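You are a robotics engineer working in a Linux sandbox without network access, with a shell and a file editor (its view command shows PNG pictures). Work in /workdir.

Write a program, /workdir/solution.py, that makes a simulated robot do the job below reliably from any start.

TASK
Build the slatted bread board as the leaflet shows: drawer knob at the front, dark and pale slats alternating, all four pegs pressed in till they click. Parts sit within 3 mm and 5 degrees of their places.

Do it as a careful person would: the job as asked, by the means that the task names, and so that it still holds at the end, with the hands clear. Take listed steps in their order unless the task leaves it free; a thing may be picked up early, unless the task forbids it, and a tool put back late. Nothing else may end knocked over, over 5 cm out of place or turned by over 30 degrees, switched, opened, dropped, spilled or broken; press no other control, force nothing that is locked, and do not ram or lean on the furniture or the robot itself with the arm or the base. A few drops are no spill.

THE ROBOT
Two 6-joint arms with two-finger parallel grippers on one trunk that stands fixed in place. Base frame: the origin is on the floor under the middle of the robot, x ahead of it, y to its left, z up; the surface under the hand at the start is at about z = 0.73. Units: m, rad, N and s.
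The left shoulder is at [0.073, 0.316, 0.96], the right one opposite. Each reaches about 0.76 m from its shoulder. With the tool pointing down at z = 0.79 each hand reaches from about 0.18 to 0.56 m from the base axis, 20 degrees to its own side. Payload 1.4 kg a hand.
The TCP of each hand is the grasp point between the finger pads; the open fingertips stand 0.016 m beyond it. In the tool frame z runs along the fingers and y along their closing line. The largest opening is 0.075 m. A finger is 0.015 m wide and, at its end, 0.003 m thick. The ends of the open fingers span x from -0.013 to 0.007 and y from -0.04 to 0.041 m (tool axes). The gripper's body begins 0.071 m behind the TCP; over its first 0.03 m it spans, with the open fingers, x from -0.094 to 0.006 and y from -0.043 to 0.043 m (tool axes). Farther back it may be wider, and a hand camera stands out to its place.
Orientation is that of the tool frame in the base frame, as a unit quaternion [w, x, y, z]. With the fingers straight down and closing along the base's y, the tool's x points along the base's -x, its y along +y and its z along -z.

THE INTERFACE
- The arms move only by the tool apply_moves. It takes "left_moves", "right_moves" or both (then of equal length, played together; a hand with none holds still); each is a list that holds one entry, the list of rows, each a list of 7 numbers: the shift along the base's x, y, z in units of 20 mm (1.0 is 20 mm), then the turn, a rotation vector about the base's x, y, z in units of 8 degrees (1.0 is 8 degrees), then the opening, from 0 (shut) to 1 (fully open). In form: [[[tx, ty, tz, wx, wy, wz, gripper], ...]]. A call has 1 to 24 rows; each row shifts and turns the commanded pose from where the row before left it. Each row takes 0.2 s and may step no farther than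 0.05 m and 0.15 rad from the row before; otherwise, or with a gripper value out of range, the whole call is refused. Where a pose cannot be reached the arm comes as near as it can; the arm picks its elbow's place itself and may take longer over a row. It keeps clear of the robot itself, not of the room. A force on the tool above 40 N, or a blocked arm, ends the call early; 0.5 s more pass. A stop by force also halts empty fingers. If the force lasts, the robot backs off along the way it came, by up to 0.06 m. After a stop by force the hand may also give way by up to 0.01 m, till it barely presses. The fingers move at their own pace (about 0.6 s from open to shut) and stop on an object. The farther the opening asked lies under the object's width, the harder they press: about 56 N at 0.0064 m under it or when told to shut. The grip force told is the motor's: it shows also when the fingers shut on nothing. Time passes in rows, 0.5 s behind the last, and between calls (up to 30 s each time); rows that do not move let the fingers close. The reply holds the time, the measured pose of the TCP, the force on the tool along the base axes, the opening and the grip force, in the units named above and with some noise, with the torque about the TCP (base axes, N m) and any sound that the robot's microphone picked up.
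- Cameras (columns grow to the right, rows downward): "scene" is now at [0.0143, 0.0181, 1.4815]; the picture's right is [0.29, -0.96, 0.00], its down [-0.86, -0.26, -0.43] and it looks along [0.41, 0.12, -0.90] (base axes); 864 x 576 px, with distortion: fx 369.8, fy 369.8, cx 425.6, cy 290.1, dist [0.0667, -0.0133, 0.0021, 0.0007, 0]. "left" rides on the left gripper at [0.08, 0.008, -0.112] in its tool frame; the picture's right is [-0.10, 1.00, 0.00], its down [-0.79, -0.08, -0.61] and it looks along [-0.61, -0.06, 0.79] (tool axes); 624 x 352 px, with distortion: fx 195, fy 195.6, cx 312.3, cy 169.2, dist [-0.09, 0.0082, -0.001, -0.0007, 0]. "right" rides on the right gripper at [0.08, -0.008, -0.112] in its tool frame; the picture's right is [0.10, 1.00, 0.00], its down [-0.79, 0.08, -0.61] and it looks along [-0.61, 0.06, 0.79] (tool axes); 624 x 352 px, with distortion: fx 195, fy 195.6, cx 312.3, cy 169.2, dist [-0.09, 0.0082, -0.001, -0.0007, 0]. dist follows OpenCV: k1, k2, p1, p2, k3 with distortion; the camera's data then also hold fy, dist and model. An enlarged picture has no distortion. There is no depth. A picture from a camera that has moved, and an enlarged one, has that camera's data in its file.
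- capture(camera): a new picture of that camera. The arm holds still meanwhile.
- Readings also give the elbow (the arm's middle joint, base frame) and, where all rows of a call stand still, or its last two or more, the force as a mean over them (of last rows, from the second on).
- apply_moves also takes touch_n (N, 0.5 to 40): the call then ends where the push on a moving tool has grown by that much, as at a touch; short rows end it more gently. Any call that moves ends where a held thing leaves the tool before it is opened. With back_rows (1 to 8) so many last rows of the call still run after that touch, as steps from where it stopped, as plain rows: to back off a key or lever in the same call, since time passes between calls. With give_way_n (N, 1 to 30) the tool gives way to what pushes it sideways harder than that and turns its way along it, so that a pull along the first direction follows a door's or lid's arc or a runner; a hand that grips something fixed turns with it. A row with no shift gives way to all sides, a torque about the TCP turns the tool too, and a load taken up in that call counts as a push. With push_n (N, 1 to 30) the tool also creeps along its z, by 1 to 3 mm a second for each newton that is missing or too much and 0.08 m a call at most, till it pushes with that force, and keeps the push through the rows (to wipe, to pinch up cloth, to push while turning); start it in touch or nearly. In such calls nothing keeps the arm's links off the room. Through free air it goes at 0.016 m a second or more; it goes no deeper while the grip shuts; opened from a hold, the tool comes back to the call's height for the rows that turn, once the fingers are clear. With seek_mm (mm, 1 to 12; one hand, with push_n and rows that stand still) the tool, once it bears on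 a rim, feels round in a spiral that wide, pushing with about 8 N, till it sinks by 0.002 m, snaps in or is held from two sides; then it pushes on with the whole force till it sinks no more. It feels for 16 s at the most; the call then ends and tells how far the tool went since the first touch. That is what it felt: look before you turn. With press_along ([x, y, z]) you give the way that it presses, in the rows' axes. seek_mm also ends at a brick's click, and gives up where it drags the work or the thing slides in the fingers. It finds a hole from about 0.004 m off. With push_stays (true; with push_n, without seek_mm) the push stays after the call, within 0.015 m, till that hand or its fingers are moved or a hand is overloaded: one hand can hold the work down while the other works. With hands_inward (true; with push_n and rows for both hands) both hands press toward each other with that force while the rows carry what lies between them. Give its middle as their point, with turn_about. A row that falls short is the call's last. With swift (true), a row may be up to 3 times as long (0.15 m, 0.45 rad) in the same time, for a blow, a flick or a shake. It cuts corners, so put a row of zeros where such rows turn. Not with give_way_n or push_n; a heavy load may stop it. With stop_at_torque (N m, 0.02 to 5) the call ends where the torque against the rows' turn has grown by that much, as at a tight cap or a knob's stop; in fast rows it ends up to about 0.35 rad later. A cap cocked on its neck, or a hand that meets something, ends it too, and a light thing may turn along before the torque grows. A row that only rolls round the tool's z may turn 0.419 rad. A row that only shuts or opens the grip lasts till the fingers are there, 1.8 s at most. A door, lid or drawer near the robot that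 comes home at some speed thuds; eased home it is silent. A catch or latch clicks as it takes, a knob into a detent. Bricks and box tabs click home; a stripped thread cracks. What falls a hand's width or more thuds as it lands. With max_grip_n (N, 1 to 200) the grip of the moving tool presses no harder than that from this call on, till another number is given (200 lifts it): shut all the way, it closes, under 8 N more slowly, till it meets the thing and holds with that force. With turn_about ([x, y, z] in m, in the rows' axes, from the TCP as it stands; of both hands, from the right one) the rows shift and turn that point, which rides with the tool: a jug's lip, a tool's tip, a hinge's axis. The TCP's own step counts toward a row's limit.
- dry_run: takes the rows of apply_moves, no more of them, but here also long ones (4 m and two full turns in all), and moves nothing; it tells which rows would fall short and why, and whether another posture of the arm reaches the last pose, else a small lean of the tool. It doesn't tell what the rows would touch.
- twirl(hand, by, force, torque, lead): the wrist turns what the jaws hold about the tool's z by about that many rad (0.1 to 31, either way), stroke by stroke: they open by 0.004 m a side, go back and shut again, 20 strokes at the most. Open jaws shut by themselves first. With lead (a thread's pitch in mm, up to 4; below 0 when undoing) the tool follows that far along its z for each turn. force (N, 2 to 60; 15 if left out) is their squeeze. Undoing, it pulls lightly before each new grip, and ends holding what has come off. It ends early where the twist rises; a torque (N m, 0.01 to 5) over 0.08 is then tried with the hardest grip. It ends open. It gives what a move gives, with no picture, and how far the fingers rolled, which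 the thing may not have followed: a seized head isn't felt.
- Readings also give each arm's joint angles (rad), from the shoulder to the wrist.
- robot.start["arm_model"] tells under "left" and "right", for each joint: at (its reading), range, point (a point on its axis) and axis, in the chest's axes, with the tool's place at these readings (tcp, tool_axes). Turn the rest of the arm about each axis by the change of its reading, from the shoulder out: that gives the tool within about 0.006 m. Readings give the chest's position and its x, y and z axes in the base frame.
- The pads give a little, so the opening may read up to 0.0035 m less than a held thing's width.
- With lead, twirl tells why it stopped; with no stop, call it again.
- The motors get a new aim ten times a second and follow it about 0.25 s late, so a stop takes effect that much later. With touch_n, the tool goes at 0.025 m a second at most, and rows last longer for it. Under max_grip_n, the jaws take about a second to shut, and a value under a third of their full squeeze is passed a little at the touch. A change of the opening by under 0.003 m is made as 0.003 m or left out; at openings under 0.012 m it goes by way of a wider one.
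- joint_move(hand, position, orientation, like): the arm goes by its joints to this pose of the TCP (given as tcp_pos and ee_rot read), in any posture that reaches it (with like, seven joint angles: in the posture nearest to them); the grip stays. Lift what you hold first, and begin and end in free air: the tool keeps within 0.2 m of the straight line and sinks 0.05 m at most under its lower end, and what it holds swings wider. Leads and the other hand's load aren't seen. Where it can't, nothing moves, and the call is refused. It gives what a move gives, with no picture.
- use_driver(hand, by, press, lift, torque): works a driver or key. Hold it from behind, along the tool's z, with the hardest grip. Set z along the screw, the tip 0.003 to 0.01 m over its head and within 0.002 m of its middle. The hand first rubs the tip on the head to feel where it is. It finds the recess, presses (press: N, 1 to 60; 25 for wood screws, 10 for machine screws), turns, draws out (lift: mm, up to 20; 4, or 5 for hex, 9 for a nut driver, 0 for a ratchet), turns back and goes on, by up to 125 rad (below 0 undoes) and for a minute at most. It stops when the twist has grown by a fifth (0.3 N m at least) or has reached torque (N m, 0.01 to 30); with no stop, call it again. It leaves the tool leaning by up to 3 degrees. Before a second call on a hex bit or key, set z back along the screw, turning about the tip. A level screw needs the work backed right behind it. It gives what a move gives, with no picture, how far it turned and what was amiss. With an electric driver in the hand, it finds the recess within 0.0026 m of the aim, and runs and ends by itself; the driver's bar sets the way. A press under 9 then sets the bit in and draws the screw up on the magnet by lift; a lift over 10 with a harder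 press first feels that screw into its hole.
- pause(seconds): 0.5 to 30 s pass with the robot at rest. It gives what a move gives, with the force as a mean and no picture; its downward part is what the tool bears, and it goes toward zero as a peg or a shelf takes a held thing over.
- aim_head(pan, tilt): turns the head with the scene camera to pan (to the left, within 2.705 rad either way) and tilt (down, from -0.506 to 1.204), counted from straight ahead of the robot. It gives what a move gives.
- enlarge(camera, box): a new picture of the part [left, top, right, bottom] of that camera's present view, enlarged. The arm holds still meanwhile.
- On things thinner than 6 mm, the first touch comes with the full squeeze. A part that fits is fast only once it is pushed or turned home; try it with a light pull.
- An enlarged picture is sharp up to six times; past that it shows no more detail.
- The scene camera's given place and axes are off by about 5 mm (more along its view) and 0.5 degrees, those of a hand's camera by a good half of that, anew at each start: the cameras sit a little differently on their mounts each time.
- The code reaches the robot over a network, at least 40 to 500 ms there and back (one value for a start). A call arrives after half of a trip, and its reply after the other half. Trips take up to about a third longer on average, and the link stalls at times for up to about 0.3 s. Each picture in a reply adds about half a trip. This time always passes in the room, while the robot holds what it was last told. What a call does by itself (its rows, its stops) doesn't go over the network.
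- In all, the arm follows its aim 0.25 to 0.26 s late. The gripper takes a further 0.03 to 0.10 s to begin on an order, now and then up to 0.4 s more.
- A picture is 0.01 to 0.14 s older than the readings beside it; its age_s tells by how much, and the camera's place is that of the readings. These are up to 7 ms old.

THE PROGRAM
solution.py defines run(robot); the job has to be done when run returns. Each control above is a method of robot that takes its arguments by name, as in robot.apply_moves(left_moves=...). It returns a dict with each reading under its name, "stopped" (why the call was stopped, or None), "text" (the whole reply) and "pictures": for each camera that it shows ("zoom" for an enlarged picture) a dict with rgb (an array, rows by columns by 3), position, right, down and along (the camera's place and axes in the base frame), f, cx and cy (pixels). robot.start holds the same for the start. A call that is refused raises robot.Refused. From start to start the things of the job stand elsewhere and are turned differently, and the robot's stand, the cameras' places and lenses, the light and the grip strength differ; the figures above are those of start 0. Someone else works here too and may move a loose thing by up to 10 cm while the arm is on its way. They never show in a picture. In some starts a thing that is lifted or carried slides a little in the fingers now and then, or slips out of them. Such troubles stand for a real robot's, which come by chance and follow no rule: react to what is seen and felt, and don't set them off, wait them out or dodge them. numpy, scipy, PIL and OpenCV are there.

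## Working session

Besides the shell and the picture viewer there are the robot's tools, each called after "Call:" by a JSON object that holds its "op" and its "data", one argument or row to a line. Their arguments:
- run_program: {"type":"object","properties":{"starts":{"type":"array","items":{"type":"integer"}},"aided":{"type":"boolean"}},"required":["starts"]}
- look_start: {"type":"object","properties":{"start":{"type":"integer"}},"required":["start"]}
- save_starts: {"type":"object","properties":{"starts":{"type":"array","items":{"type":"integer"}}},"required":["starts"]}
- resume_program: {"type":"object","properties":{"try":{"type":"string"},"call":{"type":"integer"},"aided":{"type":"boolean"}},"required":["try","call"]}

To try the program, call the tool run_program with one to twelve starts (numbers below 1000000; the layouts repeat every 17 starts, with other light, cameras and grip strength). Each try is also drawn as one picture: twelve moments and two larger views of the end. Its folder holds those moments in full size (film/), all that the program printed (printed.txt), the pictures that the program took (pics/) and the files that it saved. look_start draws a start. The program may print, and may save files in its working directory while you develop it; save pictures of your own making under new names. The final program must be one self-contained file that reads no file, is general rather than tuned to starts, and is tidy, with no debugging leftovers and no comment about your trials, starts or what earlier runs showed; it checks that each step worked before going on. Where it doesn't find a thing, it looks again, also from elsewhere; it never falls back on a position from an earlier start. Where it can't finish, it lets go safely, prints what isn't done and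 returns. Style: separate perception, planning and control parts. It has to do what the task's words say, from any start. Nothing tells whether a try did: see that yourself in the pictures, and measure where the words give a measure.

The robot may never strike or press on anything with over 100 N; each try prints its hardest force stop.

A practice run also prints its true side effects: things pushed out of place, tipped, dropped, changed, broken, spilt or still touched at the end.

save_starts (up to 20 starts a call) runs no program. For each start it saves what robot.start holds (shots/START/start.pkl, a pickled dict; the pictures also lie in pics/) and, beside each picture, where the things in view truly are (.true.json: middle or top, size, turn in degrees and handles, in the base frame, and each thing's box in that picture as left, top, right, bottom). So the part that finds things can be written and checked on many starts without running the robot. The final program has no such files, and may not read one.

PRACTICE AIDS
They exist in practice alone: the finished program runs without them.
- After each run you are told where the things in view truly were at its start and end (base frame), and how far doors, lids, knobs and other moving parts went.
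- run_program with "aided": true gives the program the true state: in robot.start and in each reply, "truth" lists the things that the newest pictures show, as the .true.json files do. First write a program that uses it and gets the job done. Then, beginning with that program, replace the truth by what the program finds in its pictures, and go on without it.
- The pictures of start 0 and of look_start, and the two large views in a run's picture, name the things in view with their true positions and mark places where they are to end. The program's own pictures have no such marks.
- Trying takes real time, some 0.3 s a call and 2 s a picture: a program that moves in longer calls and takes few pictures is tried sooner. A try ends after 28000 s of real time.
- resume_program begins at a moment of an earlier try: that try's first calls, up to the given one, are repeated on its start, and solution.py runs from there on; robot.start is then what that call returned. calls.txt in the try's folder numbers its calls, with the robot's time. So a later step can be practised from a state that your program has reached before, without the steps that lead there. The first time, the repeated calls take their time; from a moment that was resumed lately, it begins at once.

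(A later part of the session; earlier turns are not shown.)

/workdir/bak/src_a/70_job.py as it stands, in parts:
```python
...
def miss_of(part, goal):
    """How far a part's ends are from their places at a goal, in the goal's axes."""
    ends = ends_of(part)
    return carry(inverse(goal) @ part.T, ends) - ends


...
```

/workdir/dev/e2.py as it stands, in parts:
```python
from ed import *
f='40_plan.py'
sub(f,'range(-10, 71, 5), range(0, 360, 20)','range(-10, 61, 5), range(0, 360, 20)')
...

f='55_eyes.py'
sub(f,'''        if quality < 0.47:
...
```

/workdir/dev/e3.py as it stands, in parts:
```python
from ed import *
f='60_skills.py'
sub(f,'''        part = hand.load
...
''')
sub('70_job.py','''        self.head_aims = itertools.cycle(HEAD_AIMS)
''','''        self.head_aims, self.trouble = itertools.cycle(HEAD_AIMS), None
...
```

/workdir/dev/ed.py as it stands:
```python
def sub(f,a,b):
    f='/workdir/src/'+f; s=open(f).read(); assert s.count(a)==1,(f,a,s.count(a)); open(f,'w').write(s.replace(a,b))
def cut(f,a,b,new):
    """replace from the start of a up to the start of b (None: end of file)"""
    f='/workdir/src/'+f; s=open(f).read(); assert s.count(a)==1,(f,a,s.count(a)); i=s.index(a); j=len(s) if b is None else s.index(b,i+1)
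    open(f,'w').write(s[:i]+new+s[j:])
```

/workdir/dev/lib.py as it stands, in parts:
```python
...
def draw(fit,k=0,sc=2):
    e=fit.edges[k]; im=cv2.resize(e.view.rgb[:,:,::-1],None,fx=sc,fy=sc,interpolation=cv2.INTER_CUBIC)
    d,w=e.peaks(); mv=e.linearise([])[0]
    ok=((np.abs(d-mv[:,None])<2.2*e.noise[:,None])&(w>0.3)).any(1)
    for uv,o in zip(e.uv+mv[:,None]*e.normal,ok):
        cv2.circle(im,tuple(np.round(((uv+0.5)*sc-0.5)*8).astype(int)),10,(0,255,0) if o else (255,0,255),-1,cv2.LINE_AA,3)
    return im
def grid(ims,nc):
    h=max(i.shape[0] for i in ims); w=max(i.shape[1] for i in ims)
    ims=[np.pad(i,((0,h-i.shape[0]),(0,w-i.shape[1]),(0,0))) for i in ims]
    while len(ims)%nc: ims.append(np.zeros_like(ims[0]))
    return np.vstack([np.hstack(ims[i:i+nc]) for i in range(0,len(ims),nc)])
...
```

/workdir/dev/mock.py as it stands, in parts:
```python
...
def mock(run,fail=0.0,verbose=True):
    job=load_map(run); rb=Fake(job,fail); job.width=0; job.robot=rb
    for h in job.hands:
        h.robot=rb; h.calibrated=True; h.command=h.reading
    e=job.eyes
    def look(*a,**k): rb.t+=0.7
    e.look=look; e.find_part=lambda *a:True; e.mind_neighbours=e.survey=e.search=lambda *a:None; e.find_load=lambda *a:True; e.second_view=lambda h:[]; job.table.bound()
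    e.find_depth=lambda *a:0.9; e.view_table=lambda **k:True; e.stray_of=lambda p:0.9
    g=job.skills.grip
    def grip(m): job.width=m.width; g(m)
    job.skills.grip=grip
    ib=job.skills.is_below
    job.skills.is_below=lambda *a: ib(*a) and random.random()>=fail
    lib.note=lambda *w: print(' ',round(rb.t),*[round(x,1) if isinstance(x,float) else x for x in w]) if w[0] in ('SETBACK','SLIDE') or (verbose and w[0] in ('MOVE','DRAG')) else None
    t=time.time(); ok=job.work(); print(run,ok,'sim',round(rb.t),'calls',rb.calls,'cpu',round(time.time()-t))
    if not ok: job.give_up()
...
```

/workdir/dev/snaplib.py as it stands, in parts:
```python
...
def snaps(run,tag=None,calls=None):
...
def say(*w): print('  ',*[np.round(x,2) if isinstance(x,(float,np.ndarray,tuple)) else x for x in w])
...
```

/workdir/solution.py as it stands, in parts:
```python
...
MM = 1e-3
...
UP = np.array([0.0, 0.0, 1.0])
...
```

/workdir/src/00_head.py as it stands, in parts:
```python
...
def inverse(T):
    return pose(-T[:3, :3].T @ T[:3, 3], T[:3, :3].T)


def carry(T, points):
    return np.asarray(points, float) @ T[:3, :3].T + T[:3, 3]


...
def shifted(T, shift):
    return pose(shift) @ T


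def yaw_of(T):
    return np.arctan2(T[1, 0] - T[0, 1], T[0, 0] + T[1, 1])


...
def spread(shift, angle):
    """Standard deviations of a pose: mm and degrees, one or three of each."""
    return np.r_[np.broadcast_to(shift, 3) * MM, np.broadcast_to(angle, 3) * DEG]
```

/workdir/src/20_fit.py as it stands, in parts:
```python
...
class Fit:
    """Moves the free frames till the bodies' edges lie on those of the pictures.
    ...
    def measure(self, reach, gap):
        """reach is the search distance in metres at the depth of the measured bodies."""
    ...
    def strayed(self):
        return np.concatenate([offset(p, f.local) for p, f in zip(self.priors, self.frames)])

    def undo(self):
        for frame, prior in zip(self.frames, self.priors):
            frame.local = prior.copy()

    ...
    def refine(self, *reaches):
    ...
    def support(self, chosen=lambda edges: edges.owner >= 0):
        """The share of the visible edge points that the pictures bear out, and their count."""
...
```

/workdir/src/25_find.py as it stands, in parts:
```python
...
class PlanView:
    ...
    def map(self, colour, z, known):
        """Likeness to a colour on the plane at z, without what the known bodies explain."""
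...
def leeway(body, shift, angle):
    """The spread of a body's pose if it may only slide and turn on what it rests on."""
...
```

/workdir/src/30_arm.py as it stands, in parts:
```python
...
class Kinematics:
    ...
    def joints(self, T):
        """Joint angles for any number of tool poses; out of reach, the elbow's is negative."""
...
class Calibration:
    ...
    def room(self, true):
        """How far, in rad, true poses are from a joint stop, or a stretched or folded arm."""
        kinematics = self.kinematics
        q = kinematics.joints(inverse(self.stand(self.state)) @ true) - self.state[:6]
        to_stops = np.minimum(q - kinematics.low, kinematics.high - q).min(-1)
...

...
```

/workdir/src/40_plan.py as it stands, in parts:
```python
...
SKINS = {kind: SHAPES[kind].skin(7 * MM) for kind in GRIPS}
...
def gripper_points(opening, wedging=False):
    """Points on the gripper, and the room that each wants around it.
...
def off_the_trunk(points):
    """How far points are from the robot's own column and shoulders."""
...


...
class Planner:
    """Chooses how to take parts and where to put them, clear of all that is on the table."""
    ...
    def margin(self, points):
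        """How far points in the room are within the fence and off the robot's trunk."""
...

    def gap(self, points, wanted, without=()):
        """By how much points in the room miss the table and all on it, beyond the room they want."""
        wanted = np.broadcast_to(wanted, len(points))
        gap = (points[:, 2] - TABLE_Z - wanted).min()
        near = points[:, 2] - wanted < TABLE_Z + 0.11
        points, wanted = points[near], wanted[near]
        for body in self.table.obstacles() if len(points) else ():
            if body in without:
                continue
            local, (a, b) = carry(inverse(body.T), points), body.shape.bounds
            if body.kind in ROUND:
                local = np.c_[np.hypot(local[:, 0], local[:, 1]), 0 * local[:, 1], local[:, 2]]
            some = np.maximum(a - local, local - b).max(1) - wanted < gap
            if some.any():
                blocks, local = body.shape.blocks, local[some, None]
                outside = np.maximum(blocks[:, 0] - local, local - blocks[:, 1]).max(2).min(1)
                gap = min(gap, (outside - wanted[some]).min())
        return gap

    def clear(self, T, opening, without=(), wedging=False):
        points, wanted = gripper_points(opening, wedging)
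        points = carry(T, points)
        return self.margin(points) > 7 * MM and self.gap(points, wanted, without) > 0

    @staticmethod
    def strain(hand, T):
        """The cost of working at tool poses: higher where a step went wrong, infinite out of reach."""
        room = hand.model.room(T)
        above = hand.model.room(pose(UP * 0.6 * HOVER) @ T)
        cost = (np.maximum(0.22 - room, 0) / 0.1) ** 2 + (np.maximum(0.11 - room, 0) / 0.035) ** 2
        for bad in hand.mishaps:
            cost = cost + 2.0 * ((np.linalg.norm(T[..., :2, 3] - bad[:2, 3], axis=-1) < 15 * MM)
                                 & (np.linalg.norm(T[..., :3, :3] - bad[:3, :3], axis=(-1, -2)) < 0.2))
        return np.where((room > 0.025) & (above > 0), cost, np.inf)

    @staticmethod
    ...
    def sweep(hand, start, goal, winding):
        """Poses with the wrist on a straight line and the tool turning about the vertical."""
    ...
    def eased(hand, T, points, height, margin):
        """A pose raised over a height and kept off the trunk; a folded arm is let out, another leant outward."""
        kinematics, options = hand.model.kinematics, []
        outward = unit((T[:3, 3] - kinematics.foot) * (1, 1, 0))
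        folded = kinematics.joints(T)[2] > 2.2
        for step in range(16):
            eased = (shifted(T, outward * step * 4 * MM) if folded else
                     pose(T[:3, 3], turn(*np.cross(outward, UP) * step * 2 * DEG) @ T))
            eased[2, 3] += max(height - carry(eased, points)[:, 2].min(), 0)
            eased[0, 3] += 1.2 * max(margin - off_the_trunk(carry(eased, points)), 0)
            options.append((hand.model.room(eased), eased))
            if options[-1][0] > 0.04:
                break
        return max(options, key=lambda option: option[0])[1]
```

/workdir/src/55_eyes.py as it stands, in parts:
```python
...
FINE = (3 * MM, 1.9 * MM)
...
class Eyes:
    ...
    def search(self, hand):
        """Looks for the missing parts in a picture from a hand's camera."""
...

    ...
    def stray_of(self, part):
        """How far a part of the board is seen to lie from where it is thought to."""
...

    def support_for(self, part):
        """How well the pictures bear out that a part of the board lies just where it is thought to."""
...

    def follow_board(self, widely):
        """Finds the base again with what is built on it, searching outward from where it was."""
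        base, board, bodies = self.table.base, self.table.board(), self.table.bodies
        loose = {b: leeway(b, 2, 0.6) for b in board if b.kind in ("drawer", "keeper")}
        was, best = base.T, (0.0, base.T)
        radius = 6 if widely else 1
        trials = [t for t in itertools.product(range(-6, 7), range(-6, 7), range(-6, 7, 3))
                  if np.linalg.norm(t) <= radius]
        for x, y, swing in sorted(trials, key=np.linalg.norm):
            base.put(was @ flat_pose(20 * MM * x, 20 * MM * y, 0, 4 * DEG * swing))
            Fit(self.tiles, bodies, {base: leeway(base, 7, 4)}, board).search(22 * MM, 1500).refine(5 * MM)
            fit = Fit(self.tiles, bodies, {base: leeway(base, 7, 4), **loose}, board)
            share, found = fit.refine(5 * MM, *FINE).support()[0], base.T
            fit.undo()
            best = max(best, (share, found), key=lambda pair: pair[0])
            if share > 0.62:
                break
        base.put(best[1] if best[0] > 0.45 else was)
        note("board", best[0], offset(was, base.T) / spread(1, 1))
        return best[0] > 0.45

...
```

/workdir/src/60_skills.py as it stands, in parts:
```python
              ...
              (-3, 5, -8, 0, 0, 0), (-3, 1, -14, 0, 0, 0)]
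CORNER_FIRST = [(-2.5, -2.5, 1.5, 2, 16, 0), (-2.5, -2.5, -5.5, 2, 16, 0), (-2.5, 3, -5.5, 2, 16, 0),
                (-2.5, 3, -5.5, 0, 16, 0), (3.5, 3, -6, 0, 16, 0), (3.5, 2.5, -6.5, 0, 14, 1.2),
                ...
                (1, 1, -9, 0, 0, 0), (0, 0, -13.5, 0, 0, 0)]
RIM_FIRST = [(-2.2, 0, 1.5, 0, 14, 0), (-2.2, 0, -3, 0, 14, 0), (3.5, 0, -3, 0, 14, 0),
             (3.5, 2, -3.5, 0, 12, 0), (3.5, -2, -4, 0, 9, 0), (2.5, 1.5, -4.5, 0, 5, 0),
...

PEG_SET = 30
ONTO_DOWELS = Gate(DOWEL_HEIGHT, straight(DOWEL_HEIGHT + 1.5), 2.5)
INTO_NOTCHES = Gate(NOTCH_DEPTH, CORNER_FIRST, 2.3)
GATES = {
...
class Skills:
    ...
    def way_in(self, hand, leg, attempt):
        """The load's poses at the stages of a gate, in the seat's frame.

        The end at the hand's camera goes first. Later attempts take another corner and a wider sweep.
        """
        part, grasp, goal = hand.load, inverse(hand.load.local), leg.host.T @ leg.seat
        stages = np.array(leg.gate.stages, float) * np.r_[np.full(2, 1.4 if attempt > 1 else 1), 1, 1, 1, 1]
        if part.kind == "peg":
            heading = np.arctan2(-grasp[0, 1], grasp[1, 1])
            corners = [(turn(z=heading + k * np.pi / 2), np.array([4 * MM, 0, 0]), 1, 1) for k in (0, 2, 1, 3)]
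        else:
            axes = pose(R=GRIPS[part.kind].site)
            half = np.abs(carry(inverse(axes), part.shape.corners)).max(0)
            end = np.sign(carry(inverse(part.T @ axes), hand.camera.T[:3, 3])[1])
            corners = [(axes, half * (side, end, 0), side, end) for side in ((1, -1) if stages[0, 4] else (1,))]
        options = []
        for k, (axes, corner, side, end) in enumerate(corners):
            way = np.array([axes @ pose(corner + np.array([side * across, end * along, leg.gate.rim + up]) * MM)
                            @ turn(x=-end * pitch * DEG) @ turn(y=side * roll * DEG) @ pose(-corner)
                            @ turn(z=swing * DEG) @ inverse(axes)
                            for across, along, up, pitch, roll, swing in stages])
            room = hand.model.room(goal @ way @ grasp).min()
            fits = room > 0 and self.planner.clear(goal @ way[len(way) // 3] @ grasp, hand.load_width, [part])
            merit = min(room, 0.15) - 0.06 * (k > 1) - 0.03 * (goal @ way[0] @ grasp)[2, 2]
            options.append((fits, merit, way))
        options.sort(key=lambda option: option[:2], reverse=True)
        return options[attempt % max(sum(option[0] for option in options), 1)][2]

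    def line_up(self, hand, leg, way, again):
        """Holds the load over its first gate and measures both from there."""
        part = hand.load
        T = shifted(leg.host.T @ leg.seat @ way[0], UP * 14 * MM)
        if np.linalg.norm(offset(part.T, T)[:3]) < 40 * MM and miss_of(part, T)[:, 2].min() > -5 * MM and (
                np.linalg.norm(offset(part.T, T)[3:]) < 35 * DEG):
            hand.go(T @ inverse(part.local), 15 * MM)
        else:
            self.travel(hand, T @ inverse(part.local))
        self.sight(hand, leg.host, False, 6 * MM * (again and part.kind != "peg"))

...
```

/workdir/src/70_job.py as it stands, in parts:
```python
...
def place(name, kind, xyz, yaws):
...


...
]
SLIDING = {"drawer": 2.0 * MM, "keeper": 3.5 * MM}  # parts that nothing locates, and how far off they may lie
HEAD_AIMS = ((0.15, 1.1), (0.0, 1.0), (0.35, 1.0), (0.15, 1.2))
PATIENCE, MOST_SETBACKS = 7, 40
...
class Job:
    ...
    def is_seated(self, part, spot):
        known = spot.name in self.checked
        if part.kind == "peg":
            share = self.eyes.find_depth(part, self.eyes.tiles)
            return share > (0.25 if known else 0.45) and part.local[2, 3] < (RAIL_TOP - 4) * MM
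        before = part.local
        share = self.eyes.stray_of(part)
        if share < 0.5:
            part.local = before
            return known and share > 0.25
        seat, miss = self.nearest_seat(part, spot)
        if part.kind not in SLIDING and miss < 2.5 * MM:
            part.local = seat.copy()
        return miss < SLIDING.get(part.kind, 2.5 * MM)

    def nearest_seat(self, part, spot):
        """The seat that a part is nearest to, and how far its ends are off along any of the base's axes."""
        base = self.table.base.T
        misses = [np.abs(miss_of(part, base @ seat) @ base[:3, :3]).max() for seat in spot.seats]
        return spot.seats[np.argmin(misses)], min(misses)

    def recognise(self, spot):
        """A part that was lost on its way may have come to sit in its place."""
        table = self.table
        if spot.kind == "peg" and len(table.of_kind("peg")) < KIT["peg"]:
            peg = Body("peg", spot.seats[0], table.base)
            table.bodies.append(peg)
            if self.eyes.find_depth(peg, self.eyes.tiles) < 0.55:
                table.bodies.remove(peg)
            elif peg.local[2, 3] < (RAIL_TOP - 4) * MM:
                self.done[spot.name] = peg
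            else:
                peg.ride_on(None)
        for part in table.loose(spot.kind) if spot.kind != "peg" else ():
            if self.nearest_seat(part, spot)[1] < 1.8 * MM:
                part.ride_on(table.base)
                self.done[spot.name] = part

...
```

```bash
cd /workdir; ls; ls start0/pics; sed -n 60,150p src/10_shapes.py; python -c "
import json;print(json.load(open('start0/pics/000_scene.json')).keys())"; ls shots | head -3; ls shots/0 shots/0/pics
```

```text
bak
build.sh
dev
pics
runs
shots
snaps
solution.py
src
start0
tmp
000_left.json
000_left.png
000_right.json
000_right.png
000_scene.json
000_scene.png
        return self.hull(np.vstack([c + circle * r for c, r in levels]), colour)

    def hole(self, x, y, z, radius):
        self.rings.append((np.array([x, y, z]) * MM, np.eye(3)[:, :2], radius * MM))
        return self.rod((x, y, z - 1), (x, y, z + 0.02), radius, "hole", outline=False)


BASE_TOP, DOWEL_HEIGHT, RAIL_HEIGHT, KEEPER_HEIGHT = 14, 8, 34, 9
MAT_HEIGHT, HOLDER_HEIGHT = 8, 30
RAIL_X, HOLE_Y, BACK_Y = 88, 98, 102
NOTCH_PITCH, NOTCH_WIDTH, NOTCH_DEPTH, NOTCH_END = 26, 12.8, 12, -6.5
PEG_SHAFT, PEG_LENGTH = 50, 62
RAIL_TOP = BASE_TOP + RAIL_HEIGHT
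SLAT_Z, KEEPER_TOP = RAIL_TOP - NOTCH_DEPTH, RAIL_TOP + KEEPER_HEIGHT
PEG_Z = KEEPER_TOP - PEG_SHAFT


def base_shape():
    shape = Shape().box((-100, 100), (-110, 110), (2, BASE_TOP), "wood")
    for sx, sy in itertools.product((-1, 1), repeat=2):
        shape.hole(sx * RAIL_X, sy * HOLE_Y, BASE_TOP, 4.5)
    dowels = list(itertools.product((-RAIL_X, RAIL_X), (-65, 65))) + [(-50, BACK_Y), (50, BACK_Y)]
    for x, y in dowels:
        shape.rod((x, y, BASE_TOP), (x, y, BASE_TOP + DOWEL_HEIGHT), 4, "pale", bevel=1)
    return shape


def rail_shape():
    """The notches open toward +x."""
    floor = RAIL_HEIGHT - NOTCH_DEPTH
    shape = Shape().box((-12, 12), (-110, 110), (0, floor), "wood")
    shape.box((-12, NOTCH_END), (-110, 110), (floor, RAIL_HEIGHT), "wood")
    walls = [k * NOTCH_PITCH + s * NOTCH_WIDTH / 2 for k in range(-3, 4) for s in (-1, 1)]
    for ys in np.reshape([-110] + walls + [110], (-1, 2)):
        shape.box((NOTCH_END, 12), ys, (floor, RAIL_HEIGHT), "wood")
    return shape.hole(0, -HOLE_Y, RAIL_HEIGHT, 4.5).hole(0, HOLE_Y, RAIL_HEIGHT, 4.5)


def drawer_shape():
    """The origin is that of the drawer's place on the base; the knob points to -y."""
    shape = Shape().box((-74.5, 74.5), (-115.5, -110), (0, 34), "green")
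    shape.box((-74.4, 74.4), (-110, 93), (0, 1.5), "green", outline=False)
    for xs, ys in (((-74.4, -73), (-110, 93)), ((73, 74.4), (-110, 93)),
                   ((-74.4, 74.4), (91.6, 93)), ((-74.4, 74.4), (-110, -107))):
        shape.box(xs, ys, (1.5, 17.5), "green", outline=False)
    for x, y, z in ((74.4, 93, 17.5), (73, 91.6, 1.5)):
        path = np.array([(-x, -106, z), (-x, y, z), (x, y, z), (x, -106, z)]) * MM
        shape.lines += list(zip(path, path[1:]))
    shape.rod((0, -115.5, 16), (0, -122, 16), 3, "brass", outline=False)
    return shape.rod((0, -122, 16), (0, -130, 16), 7, "brass", bevel=1.5)


def keeper_shape():
    shape = Shape().box((-12, 12), (-110, 110), (0, KEEPER_HEIGHT), "dark")
    return shape.hole(0, -HOLE_Y, KEEPER_HEIGHT, 4.5).hole(0, HOLE_Y, KEEPER_HEIGHT, 4.5)


def peg_shape():
    """The origin is at the tip."""
    shape = Shape().rod((0, 0, PEG_SHAFT), (0, 0, 0), 4, "red", bevel=1.5)
    return shape.rod((0, 0, PEG_SHAFT), (0, 0, PEG_LENGTH), 8, "red", bevel=1.5)


def holder_shape(with_peg=False):
    shape = peg_shape() if with_peg else Shape()
    return shape.rod((0, 0, 0), (0, 0, HOLDER_HEIGHT), 10, "pale").hole(0, 0, HOLDER_HEIGHT, 4.5)


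def slat_shape(colour):
    return Shape().box((-6, 6), (-94, 94), (0, 12), colour)


SHAPES = {
    "base": base_shape(),
    "rail": rail_shape(),
    "back": Shape().box((-8, 8), (-75.5, 75.5), (0, RAIL_HEIGHT), "wood"),
    "drawer": drawer_shape(),
    "dark": slat_shape("dark"),
    "pale": slat_shape("pale"),
    "keeper": keeper_shape(),
    "peg": peg_shape(),
    "mat": Shape().box((-165, 165), (-160, 160), (0, MAT_HEIGHT), "mat"),
    "holder": holder_shape(),
    "full holder": holder_shape(with_peg=True),
}
ROUND = ("peg", "holder", "full holder")


def finger_shape(side):
    """A finger in the tool's axes, with its pad on y = 0."""
    def level(z, far, thick):
dict_keys(['position', 'right', 'down', 'along', 'f', 'cx', 'cy', 'fy', 'dist', 'model', 'age_s'])
0
1
10
shots/0:
pics
start.pkl

shots/0/pics:
000_left.json
000_left.png
000_left.true.json
000_right.json
000_right.png
000_right.true.json
000_scene.json
000_scene.png
000_scene.true.json
```

```bash
cd /workdir/dev; cat > _e.py <<'E'
from ed import *
sub('70_job.py','''SLIDING = {"drawer": 2.0 * MM, "keeper": 3.5 * MM}  # parts that nothing locates, and how far off they may lie
''','''# Parts that nothing locates, and between which bounds their ends may be seen, in mm along the base's x and y.
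# Rails confine the drawer on three sides, and the pegs draw a keeper into its place.
SLIDING = {"drawer": ((-3.5, -1.9), (3.5, 3.8)), "keeper": ((-5.5, -5.5), (5.5, 5.5))}
''')
cut('70_job.py','        before = part.local\n        share = self.eyes.stray_of','    def recognise','''        before = part.local
        share = self.eyes.stray_of(part)
        if share < 0.5:
            part.local = before
            return known and self.eyes.support_for(part) > 0.3
        seat, miss = self.nearest_seat(part, spot)
        if part.kind in SLIDING:
            low, high = np.array(SLIDING[part.kind]) * MM
            return ((miss[:, :2] > low) & (miss[:, :2] < high)).all()
        seen, part.local = part.local, seat.copy()
        if np.abs(miss).max() < 2.5 * MM or self.eyes.support_for(part) > share - 0.1:
            return True
        part.local = seen
        return False

    def nearest_seat(self, part, spot):
        """The seat that a part is nearest to, and how far its ends are off along the base's axes."""
        base = self.table.base.T
        return min(((seat, miss_of(part, base @ seat) @ base[:3, :3]) for seat in spot.seats),
                   key=lambda pair: np.abs(pair[1]).max())

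''')
sub('70_job.py','if self.nearest_seat(part, spot)[1] < 1.8 * MM:','if np.abs(self.nearest_seat(part, spot)[1]).max() < 1.8 * MM:')
E
python _e.py; cat > t84.py <<'E'
from snaplib import *
import lib
for run,k in (('012_start34',229),('012_start35',68),('012_start36',118)):
  for s in snaps(run,'follow_board',[k]):
    lib.note=say; s.eyes.follow_board(*s.args,**s.kw)
    base,board=s.table.base,s.table.board()
    for sh in (2.5,4):
        fit=Fit(s.tiles,s.table.bodies,{base:leeway(base,sh,1)},board); a=fit.refine(*FINE).support(); fit.undo()
        say(a,fit.search(8*MM,600).refine(*FINE).support(),fit.strayed()/spread(1,1)); fit.undo()
        fit=Fit(s.tiles,s.table.bodies,{base:leeway(base,sh,1)},board[1:])
        say('rails',fit.search(8*MM,600).refine(*FINE).support(),fit.strayed()/spread(1,1)); fit.measured=board; fit.measure(1.9*MM,7); say(fit.support());fit.undo()
    if k==229:
        fit=Fit(s.tiles,s.table.bodies,{},board); fit.measure(1.9*MM,7); cv2.imwrite('../tmp/a.png',grid([draw(fit,i,1) for i in range(len(fit.edges))],2))
E
python t84.py
```

```text
   board 0.52 [ 3.18  8.35 -0.    0.01 -0.   -0.15]
   [  0.68 780.  ] [  0.8 779. ] [-2.8  -0.02 -0.    0.02  0.01  0.14]
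   rails [  0.85 573.  ] [-2.81 -0.17  0.    0.01  0.01  0.16]
   [  0.81 779.  ]
   [  0.68 780.  ] [  0.79 779.  ] [-2.8  -0.02 -0.    0.02  0.01  0.14]
   rails [  0.85 573.  ] [-2.81 -0.17  0.    0.01  0.01  0.17]
   [  0.81 779.  ]
   board 0.77 [ 1.02 -0.74  0.02  0.01 -0.02  0.11]
   [  0.77 720.  ] [  0.78 718.  ] [ 0.02 -0.    0.01  0.01 -0.01 -0.  ]
   rails [  0.72 566.  ] [ 0.01  0.06  0.01  0.01 -0.01  0.02]
   [  0.76 723.  ]
   [  0.77 720.  ] [  0.77 718.  ] [ 0.02 -0.    0.01  0.01 -0.01 -0.  ]
   rails [  0.72 566.  ] [ 0.01  0.06  0.01  0.01 -0.01  0.02]
   [  0.77 723.  ]
   board 0.72 [ 2.27 14.37  0.02  0.01 -0.01  1.08]
   [  0.71 718.  ] [  0.71 718.  ] [-0.   -0.    0.02  0.01 -0.   -0.  ]
   rails [  0.66 562.  ] [ 0.13  0.03  0.01  0.01 -0.    0.05]
   [  0.71 718.  ]
   [  0.71 718.  ] [  0.71 718.  ] [-0.   -0.    0.02  0.01 -0.   -0.  ]
   rails [  0.66 562.  ] [ 0.14  0.03  0.01  0.01 -0.    0.05]
   [  0.71 717.  ]
```

View /workdir/tmp/a.png

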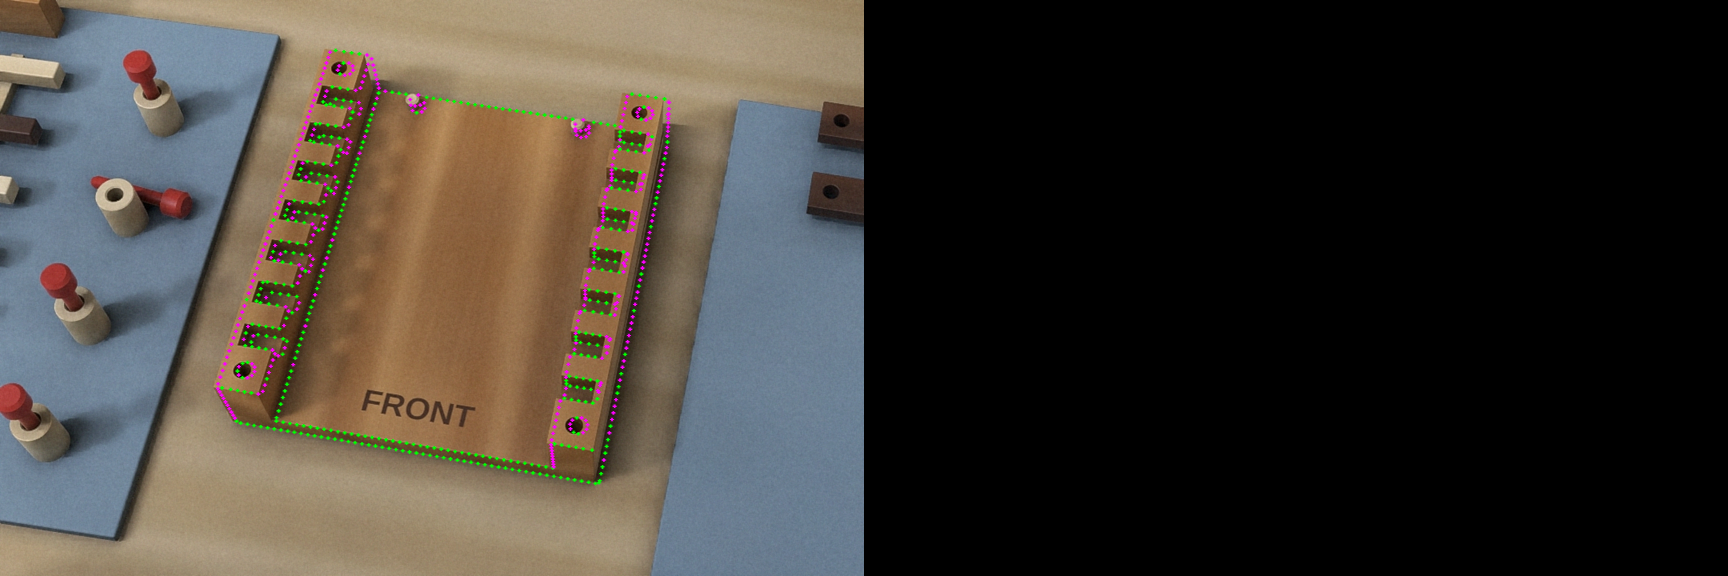

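```bash
cd /workdir/dev; cat > _e.py <<'E'
from ed import *
sub('55_eyes.py','''            fit = Fit(self.tiles, bodies, {base: leeway(base, 7, 4), **loose}, board)
            share, found = fit.refine(5 * MM, *FINE).support()[0], base.T
''','''            Fit(self.tiles, bodies, {base: leeway(base, 3, 1)}, board).search(8 * MM, 600)
            fit = Fit(self.tiles, bodies, {base: leeway(base, 3, 1), **loose}, board)
            share, found = fit.refine(*FINE).support()[0], base.T
''')
sub('60_skills.py','''            room = hand.model.room(goal @ way @ grasp).min()
            fits = room > 0 and self''','''            room = hand.model.room(goal @ np.array([shifted(way[0], UP * HOLD_OFF), *way]) @ grasp).min()
            fits = room > 0.05 and self''')
sub('60_skills.py','''leg.seat @ way[0], UP * 14 * MM)''','''leg.seat @ way[0], UP * HOLD_OFF)''')
sub('60_skills.py','''PEG_SET = 30
''','''PEG_SET = 30
HOLD_OFF = 14 * MM
''')
E
python _e.py; sed -i 's/np.array(\[shifted(way\[0\], UP \* HOLD_OFF), \*way\])/np.array([shifted(way[0], UP * HOLD_OFF), *way])/' ../src/60_skills.py; python t84.py | grep board; grep -n "options.sort" -B8 -A3 ../src/60_skills.py; cat t71.py; cat ../build.sh
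```

```text
   board 0.8 [ 0.38  8.34  0.    0.04  0.   -0.01]
   board 0.77 [ 1.03 -0.76  0.03 -0.   -0.    0.12]
   board 0.72 [ 2.28 14.38  0.    0.02 -0.01  1.08]
311-            way = np.array([axes @ pose(corner + np.array([side * across, end * along, leg.gate.rim + up]) * MM)
312-                            @ turn(x=-end * pitch * DEG) @ turn(y=side * roll * DEG) @ pose(-corner)
313-                            @ turn(z=swing * DEG) @ inverse(axes)
314-                            for across, along, up, pitch, roll, swing in stages])
315-            room = hand.model.room(goal @ np.array([shifted(way[0], UP * HOLD_OFF), *way]) @ grasp).min()
316-            fits = room > 0.05 and self.planner.clear(goal @ way[len(way) // 3] @ grasp, hand.load_width, [part])
317-            merit = min(room, 0.15) - 0.06 * (k > 1) - 0.03 * (goal @ way[0] @ grasp)[2, 2]
318-            options.append((fits, merit, way))
319:        options.sort(key=lambda option: option[:2], reverse=True)
320-        return options[attempt % max(sum(option[0] for option in options), 1)][2]
321-
322-    def line_up(self, hand, leg, way, again):
# slat gates: truth before/after the lead, along = toward the first end
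from snaplib import *
for run in sys.argv[1:]:
    T=truths(run); notes=open(f'/workdir/runs/{run}/notes.txt').read().split('\n')
    for s in snaps(run,'is_below'):
        hand,goal=s.args[0],s.args[1]; part=hand.load
        if part.kind not in('dark','pale'): continue
        seat=inverse(s.table.base.T)@goal; end=np.sign(carry(inverse(s.table.base.T),hand.camera.T[:3,3])[0]-carry(inverse(s.table.base.T),hand.frame.T[:3,3])[0])
        ka=max(int(l.split()[0]) for l in notes if ' aimed ' in l and int(l.split()[0])<=s.k)
        out=[]
        for k in (ka,s.k):
            B=true_base(run,k); yaw=(B['yaw']+180)%180-180; R=rotation(UP*yaw*DEG)
            c=[((np.array(t['centre'])-np.r_[B['centre'][:2],0.73])@R*1e3,t) for t in T[k] if t['name']==NAME[part.kind]]
            p,t=min(c,key=lambda x:abs(x[0][1]-seat[1,3]*1e3)+abs(x[0][0]))
            out.append((p[0]*end,p[1]-seat[1,3]*1e3,p[2]-42,(t['yaw']-yaw+90)%180-90,t['tilt']))
        bad=out[1][2]>2
        if bad or os.environ.get('ALL'): print(run[-2:],s.k,hand.side[0],'%+d'%end,'y%d'%(seat[1,3]*1e3),'|',*['%.0f %.0f %.0f y%.1f t%d |'%o for o in out],'q',np.round(hand.model.kinematics.joints(hand.reading)[[0,2,3,4,5]],1),'BAD' if bad else '')
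#!/bin/bash
# usage: build.sh [dev [extra.py]]
cd /workdir; cat src/*.py > solution.py
if [ "$1" = dev ]; then cat dev/tail.py $2 >> solution.py; fi
python3 -c "compile(open('/workdir/solution.py').read(),'s','exec')"
```

```bash
cd /workdir/dev; cat > _e.py <<'E'
from ed import *
cut('60_skills.py','            fits = room > 0.05 and self','    def line_up','''            fits = room > 0 and self.planner.clear(goal @ way[len(way) // 3] @ grasp, hand.load_width, [part])
            merit = min(room, 0.15) - 0.06 * (k > 1) - 0.03 * (goal @ way[0] @ grasp)[2, 2]
            options.append((fits and room > 0.05, fits, merit, way))
        options.sort(key=lambda option: option[:3], reverse=True)
        return options[attempt % max(sum(option[0] for option in options), 1)][-1]

''')
cut('60_skills.py','CORNER_FIRST = [','RIM_FIRST =','''CORNER_FIRST = [(-2.5, -2.5, 1.5, 3, 16, 0), (-2.5, -2.5, -4, 3, 16, 0), (0, 4.5, -4.5, 3, 16, 0),
                (-2.5, 3.5, -4.5, 3, 16, 0), (-2.5, 2, -5, -0.7, 16, 0), (3.5, 2, -5.5, -0.5, 16, 0),
                (3.5, 2.5, -6.5, 0, 14, 1.2), (3.5, 2.5, -7, 0, 11, -1.2), (3, 2, -7.5, 0, 7, 1.2),
                (3, 2, -8, 0, 3, -1.2), (1, 1, -9, 0, 0, 0), (0, 0, -13.5, 0, 0, 0)]
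''')
E
python _e.py; sed -i 's/e.stray_of=lambda p:0.9/e.stray_of=e.support_for=lambda p:0.9/' mock.py; ls ../runs | tr '\n' ' '; (timeout 560 python mock.py 0 012_start34 012_start35 012_start36 012_start37 012_start38 012_start39 010_start6 010_start8 011_start29 > ../tmp/a.txt 2>&1 & timeout 560 python mock.py 0 012_start41 012_start43 012_start44 012_start45 012_start47 012_start50 010_start14 010_start15 > ../tmp/b.txt 2>&1; wait); cat ../tmp/a.txt ../tmp/b.txt | cut -c1-170 | head -60
```

```text
002_start1 003_start0 004_start0 005_start10 005_start11 005_start13 005_start4 006_start2 007_start12 007_start2 007_start7 008_start0 008_start12 008_start2 008_start7 009_start0 009_start10 009_start13 009_start2 009_start4 009_start5 010_start1 010_start11 010_start14 010_start15 010_start16 010_start3 010_start6 010_start7 010_start8 010_start9 011_start17 011_start18 011_start19 011_start21 011_start22 011_start23 011_start25 011_start27 011_start29 011_start30 011_start31 011_start33 012_start34 012_start35 012_start36 012_start37 012_start38 012_start39 012_start41 012_start43 012_start44 012_start45 012_start47 012_start50 012_start34 True sim 711 calls 298 cpu 26
012_start35 True sim 729 calls 295 cpu 22
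012_start36 True sim 737 calls 300 cpu 21
012_start37 True sim 697 calls 288 cpu 18
012_start38 True sim 664 calls 278 cpu 17
012_start39 True sim 708 calls 290 cpu 21
010_start6 True sim 711 calls 289 cpu 21
010_start8 True sim 700 calls 283 cpu 21
011_start29 True sim 759 calls 305 cpu 26
012_start41 True sim 780 calls 317 cpu 31
012_start43 True sim 727 calls 296 cpu 23
012_start44 True sim 761 calls 310 cpu 23
  148 SETBACK no clear way for the left hand
012_start45 True sim 761 calls 311 cpu 21
012_start47 True sim 767 calls 315 cpu 26
012_start50 True sim 808 calls 326 cpu 28
010_start14 True sim 731 calls 296 cpu 24
010_start15 True sim 735 calls 300 cpu 27
```

```bash
cd /workdir/dev; cat > t85.py <<'E'
from mock import *
import lib
old=Planner.route
def route(self,hand,goal):
    try: return old(self,hand,goal)
    except Setback:
        k=hand.model.kinematics; start=hand.frame.T
        print('FAIL',[f.name for f in traceback.extract_stack()[-5:-1]],hand.load and hand.load.kind,start[:3,3],k.joints(start),goal[:3,3],k.joints(goal),hand.model.room(np.array([start,goal])))
        points,_=gripper_points(hand.opening)
        if hand.load: points=np.vstack([points[::3],carry(hand.load.local,SKINS[hand.load.kind])])
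        ends=[carry(T,points) for T in (start,goal)]; margin=min(14*MM,*map(self.margin,ends)); swing=yaw_of(goal@inverse(start))
        for height in min(e[:,2].min() for e in ends)+np.arange(0,0.16,0.03):
            for w in sorted(swing+np.array([0,2,-2])*np.pi,key=abs)[:2]:
                ac=np.array([self.eased(hand,T,points,height,margin) for T in self.sweep(hand,start,goal,w)]); r=hand.model.room(ac)
                print('  %.3f %.1f room %.3f'%(height,w,r.min()),k.joints(ac[r.argmin()]),'gap %.0f margin %.0f'%(1e3*min(self.gap(carry(T,points),14*MM,[hand.load]) for T in ac),1e3*min(self.margin(carry(T,points))-margin for T in ac)))
        raise
Planner.route=route
for r in sys.argv[2:]: mock(r,float(sys.argv[1]),False)
E
python t85.py 0 012_start45 | cut -c1-260
```

```text
FAIL ['put_in', 'insert', 'line_up', 'travel'] back [0.55 0.29 0.81] [-0.11  1.02  0.73  1.45 -0.52 -1.68] [ 0.5  -0.01  0.83] [-0.54  0.99  0.76  1.08  0.48  0.97] [0.09 0.1 ]
  0.783 3.1 room -1.052 [-0.29  1.29  0.23  2.16  0.02  3.11] gap -17 margin 13
  0.783 -3.1 room 0.093 [-0.11  1.02  0.73  1.45 -0.52 -1.68] gap -0 margin -22
  0.813 3.1 room -1.052 [-0.29  1.35 -0.01  2.33  0.02  3.11] gap -1 margin 13
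  0.813 -3.1 room 0.071 [-0.11  1.    0.66  1.54 -0.52 -1.68] gap 11 margin -22
  0.843 3.1 room -1.052 [-0.29  1.3  -0.07  2.39  0.02  3.11] gap 29 margin 13
  0.843 -3.1 room 0.052 [-0.12  0.97  0.59  1.6  -0.52 -1.6 ] gap 29 margin -22
  0.873 3.1 room -1.052 [-0.29  1.24 -0.14  2.44  0.02  3.11] gap 129 margin 13
  0.873 -3.1 room 0.042 [-0.12  0.92  0.56  1.64 -0.53 -1.6 ] gap 129 margin -22
  0.903 3.1 room -1.052 [-0.29  1.19 -0.22  2.49  0.02  3.11] gap 159 margin 13
  0.903 -3.1 room 0.040 [-0.19  0.86  0.55  1.5  -0.49 -1.12] gap 159 margin -22
  0.933 3.1 room -1.052 [-0.29  1.14 -0.32  2.54  0.02  3.11] gap 189 margin 13
  0.933 -3.1 room 0.040 [-0.15  0.79  0.55  1.58 -0.53 -1.36] gap 189 margin -22
  148 SETBACK no clear way for the left hand
012_start45 True sim 761 calls 311 cpu 25
```

```bash
cd /workdir/dev; cat > _e.py <<'E'
from ed import *
sub('40_plan.py','''    @staticmethod
    def eased(hand, T, points, height, margin):
        """A pose raised over a height and kept off the trunk; a folded arm is let out, another leant outward."""
''','''    def eased(self, hand, T, points, height, margin):
        """A pose raised over a height and kept within bounds; a folded arm is let out, another leant outward."""
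''')
sub('40_plan.py','''            eased[2, 3] += max(height - carry(eased, points)[:, 2].min(), 0)
            eased[0, 3] += 1.2 * max(margin - off_the_trunk(carry(eased, points)), 0)
''','''            eased[2, 3] += max(height - carry(eased, points)[:, 2].min(), 0)
            eased[:2, 3] += self.into_bounds(carry(eased, points), margin)
''')
sub('40_plan.py','''    def gap(self, points''','''    def into_bounds(self, points, margin):
        """The level shift that gives points such a margin."""
        (right, left, ahead), low, high = self.table.fence, points.min(0), points.max(0)
        return (1.2 * max(margin - off_the_trunk(points), 0) - max(margin + high[0] - ahead, 0),
                max(margin + right - low[1], 0) - max(margin + high[1] - left, 0))

    def gap(self, points''')
E
python _e.py;  (timeout 570 python t85.py 0.35 012_start34 012_start35 012_start36 012_start37 012_start38 012_start39 010_start6 010_start8 011_start29 > ../tmp/a.txt 2>&1 & timeout 570 python t85.py 0.35 012_start41 012_start43 012_start44 012_start45 012_start47 012_start50 010_start14 010_start15 > ../tmp/b.txt 2>&1; wait); cat ../tmp/a.txt ../tmp/b.txt | grep -v "^  0\.[0-9]* " | cut -c1-200 | head -70
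```

```text
012_start34 True sim 801 calls 330 cpu 28
012_start35 True sim 785 calls 315 cpu 27
012_start36 True sim 824 calls 333 cpu 33
012_start37 True sim 749 calls 310 cpu 23
  788 SETBACK the peg didn't go in
012_start38 True sim 904 calls 379 cpu 24
012_start39 True sim 801 calls 327 cpu 22
010_start6 True sim 893 calls 366 cpu 23
010_start8 True sim 758 calls 306 cpu 22
  246 SETBACK the drawer didn't go in
011_start29 True sim 974 calls 389 cpu 29
  251 SETBACK the drawer didn't go in
012_start41 True sim 947 calls 385 cpu 35
012_start43 True sim 846 calls 344 cpu 31
012_start44 True sim 920 calls 369 cpu 34
012_start45 True sim 879 calls 358 cpu 24
012_start47 True sim 907 calls 363 cpu 32
012_start50 True sim 931 calls 375 cpu 31
010_start14 True sim 852 calls 341 cpu 24
010_start15 True sim 855 calls 349 cpu 25
```

```bash
cd /workdir; ./build.sh dev && mkdir -p bak/src_013 && cp src/* bak/src_013/; df -h /workdir | tail -1; du -sh runs snaps
```

```text
/dev/vda        252G   15G   67G  18% /
8.0G	runs
4.6G	snaps
```

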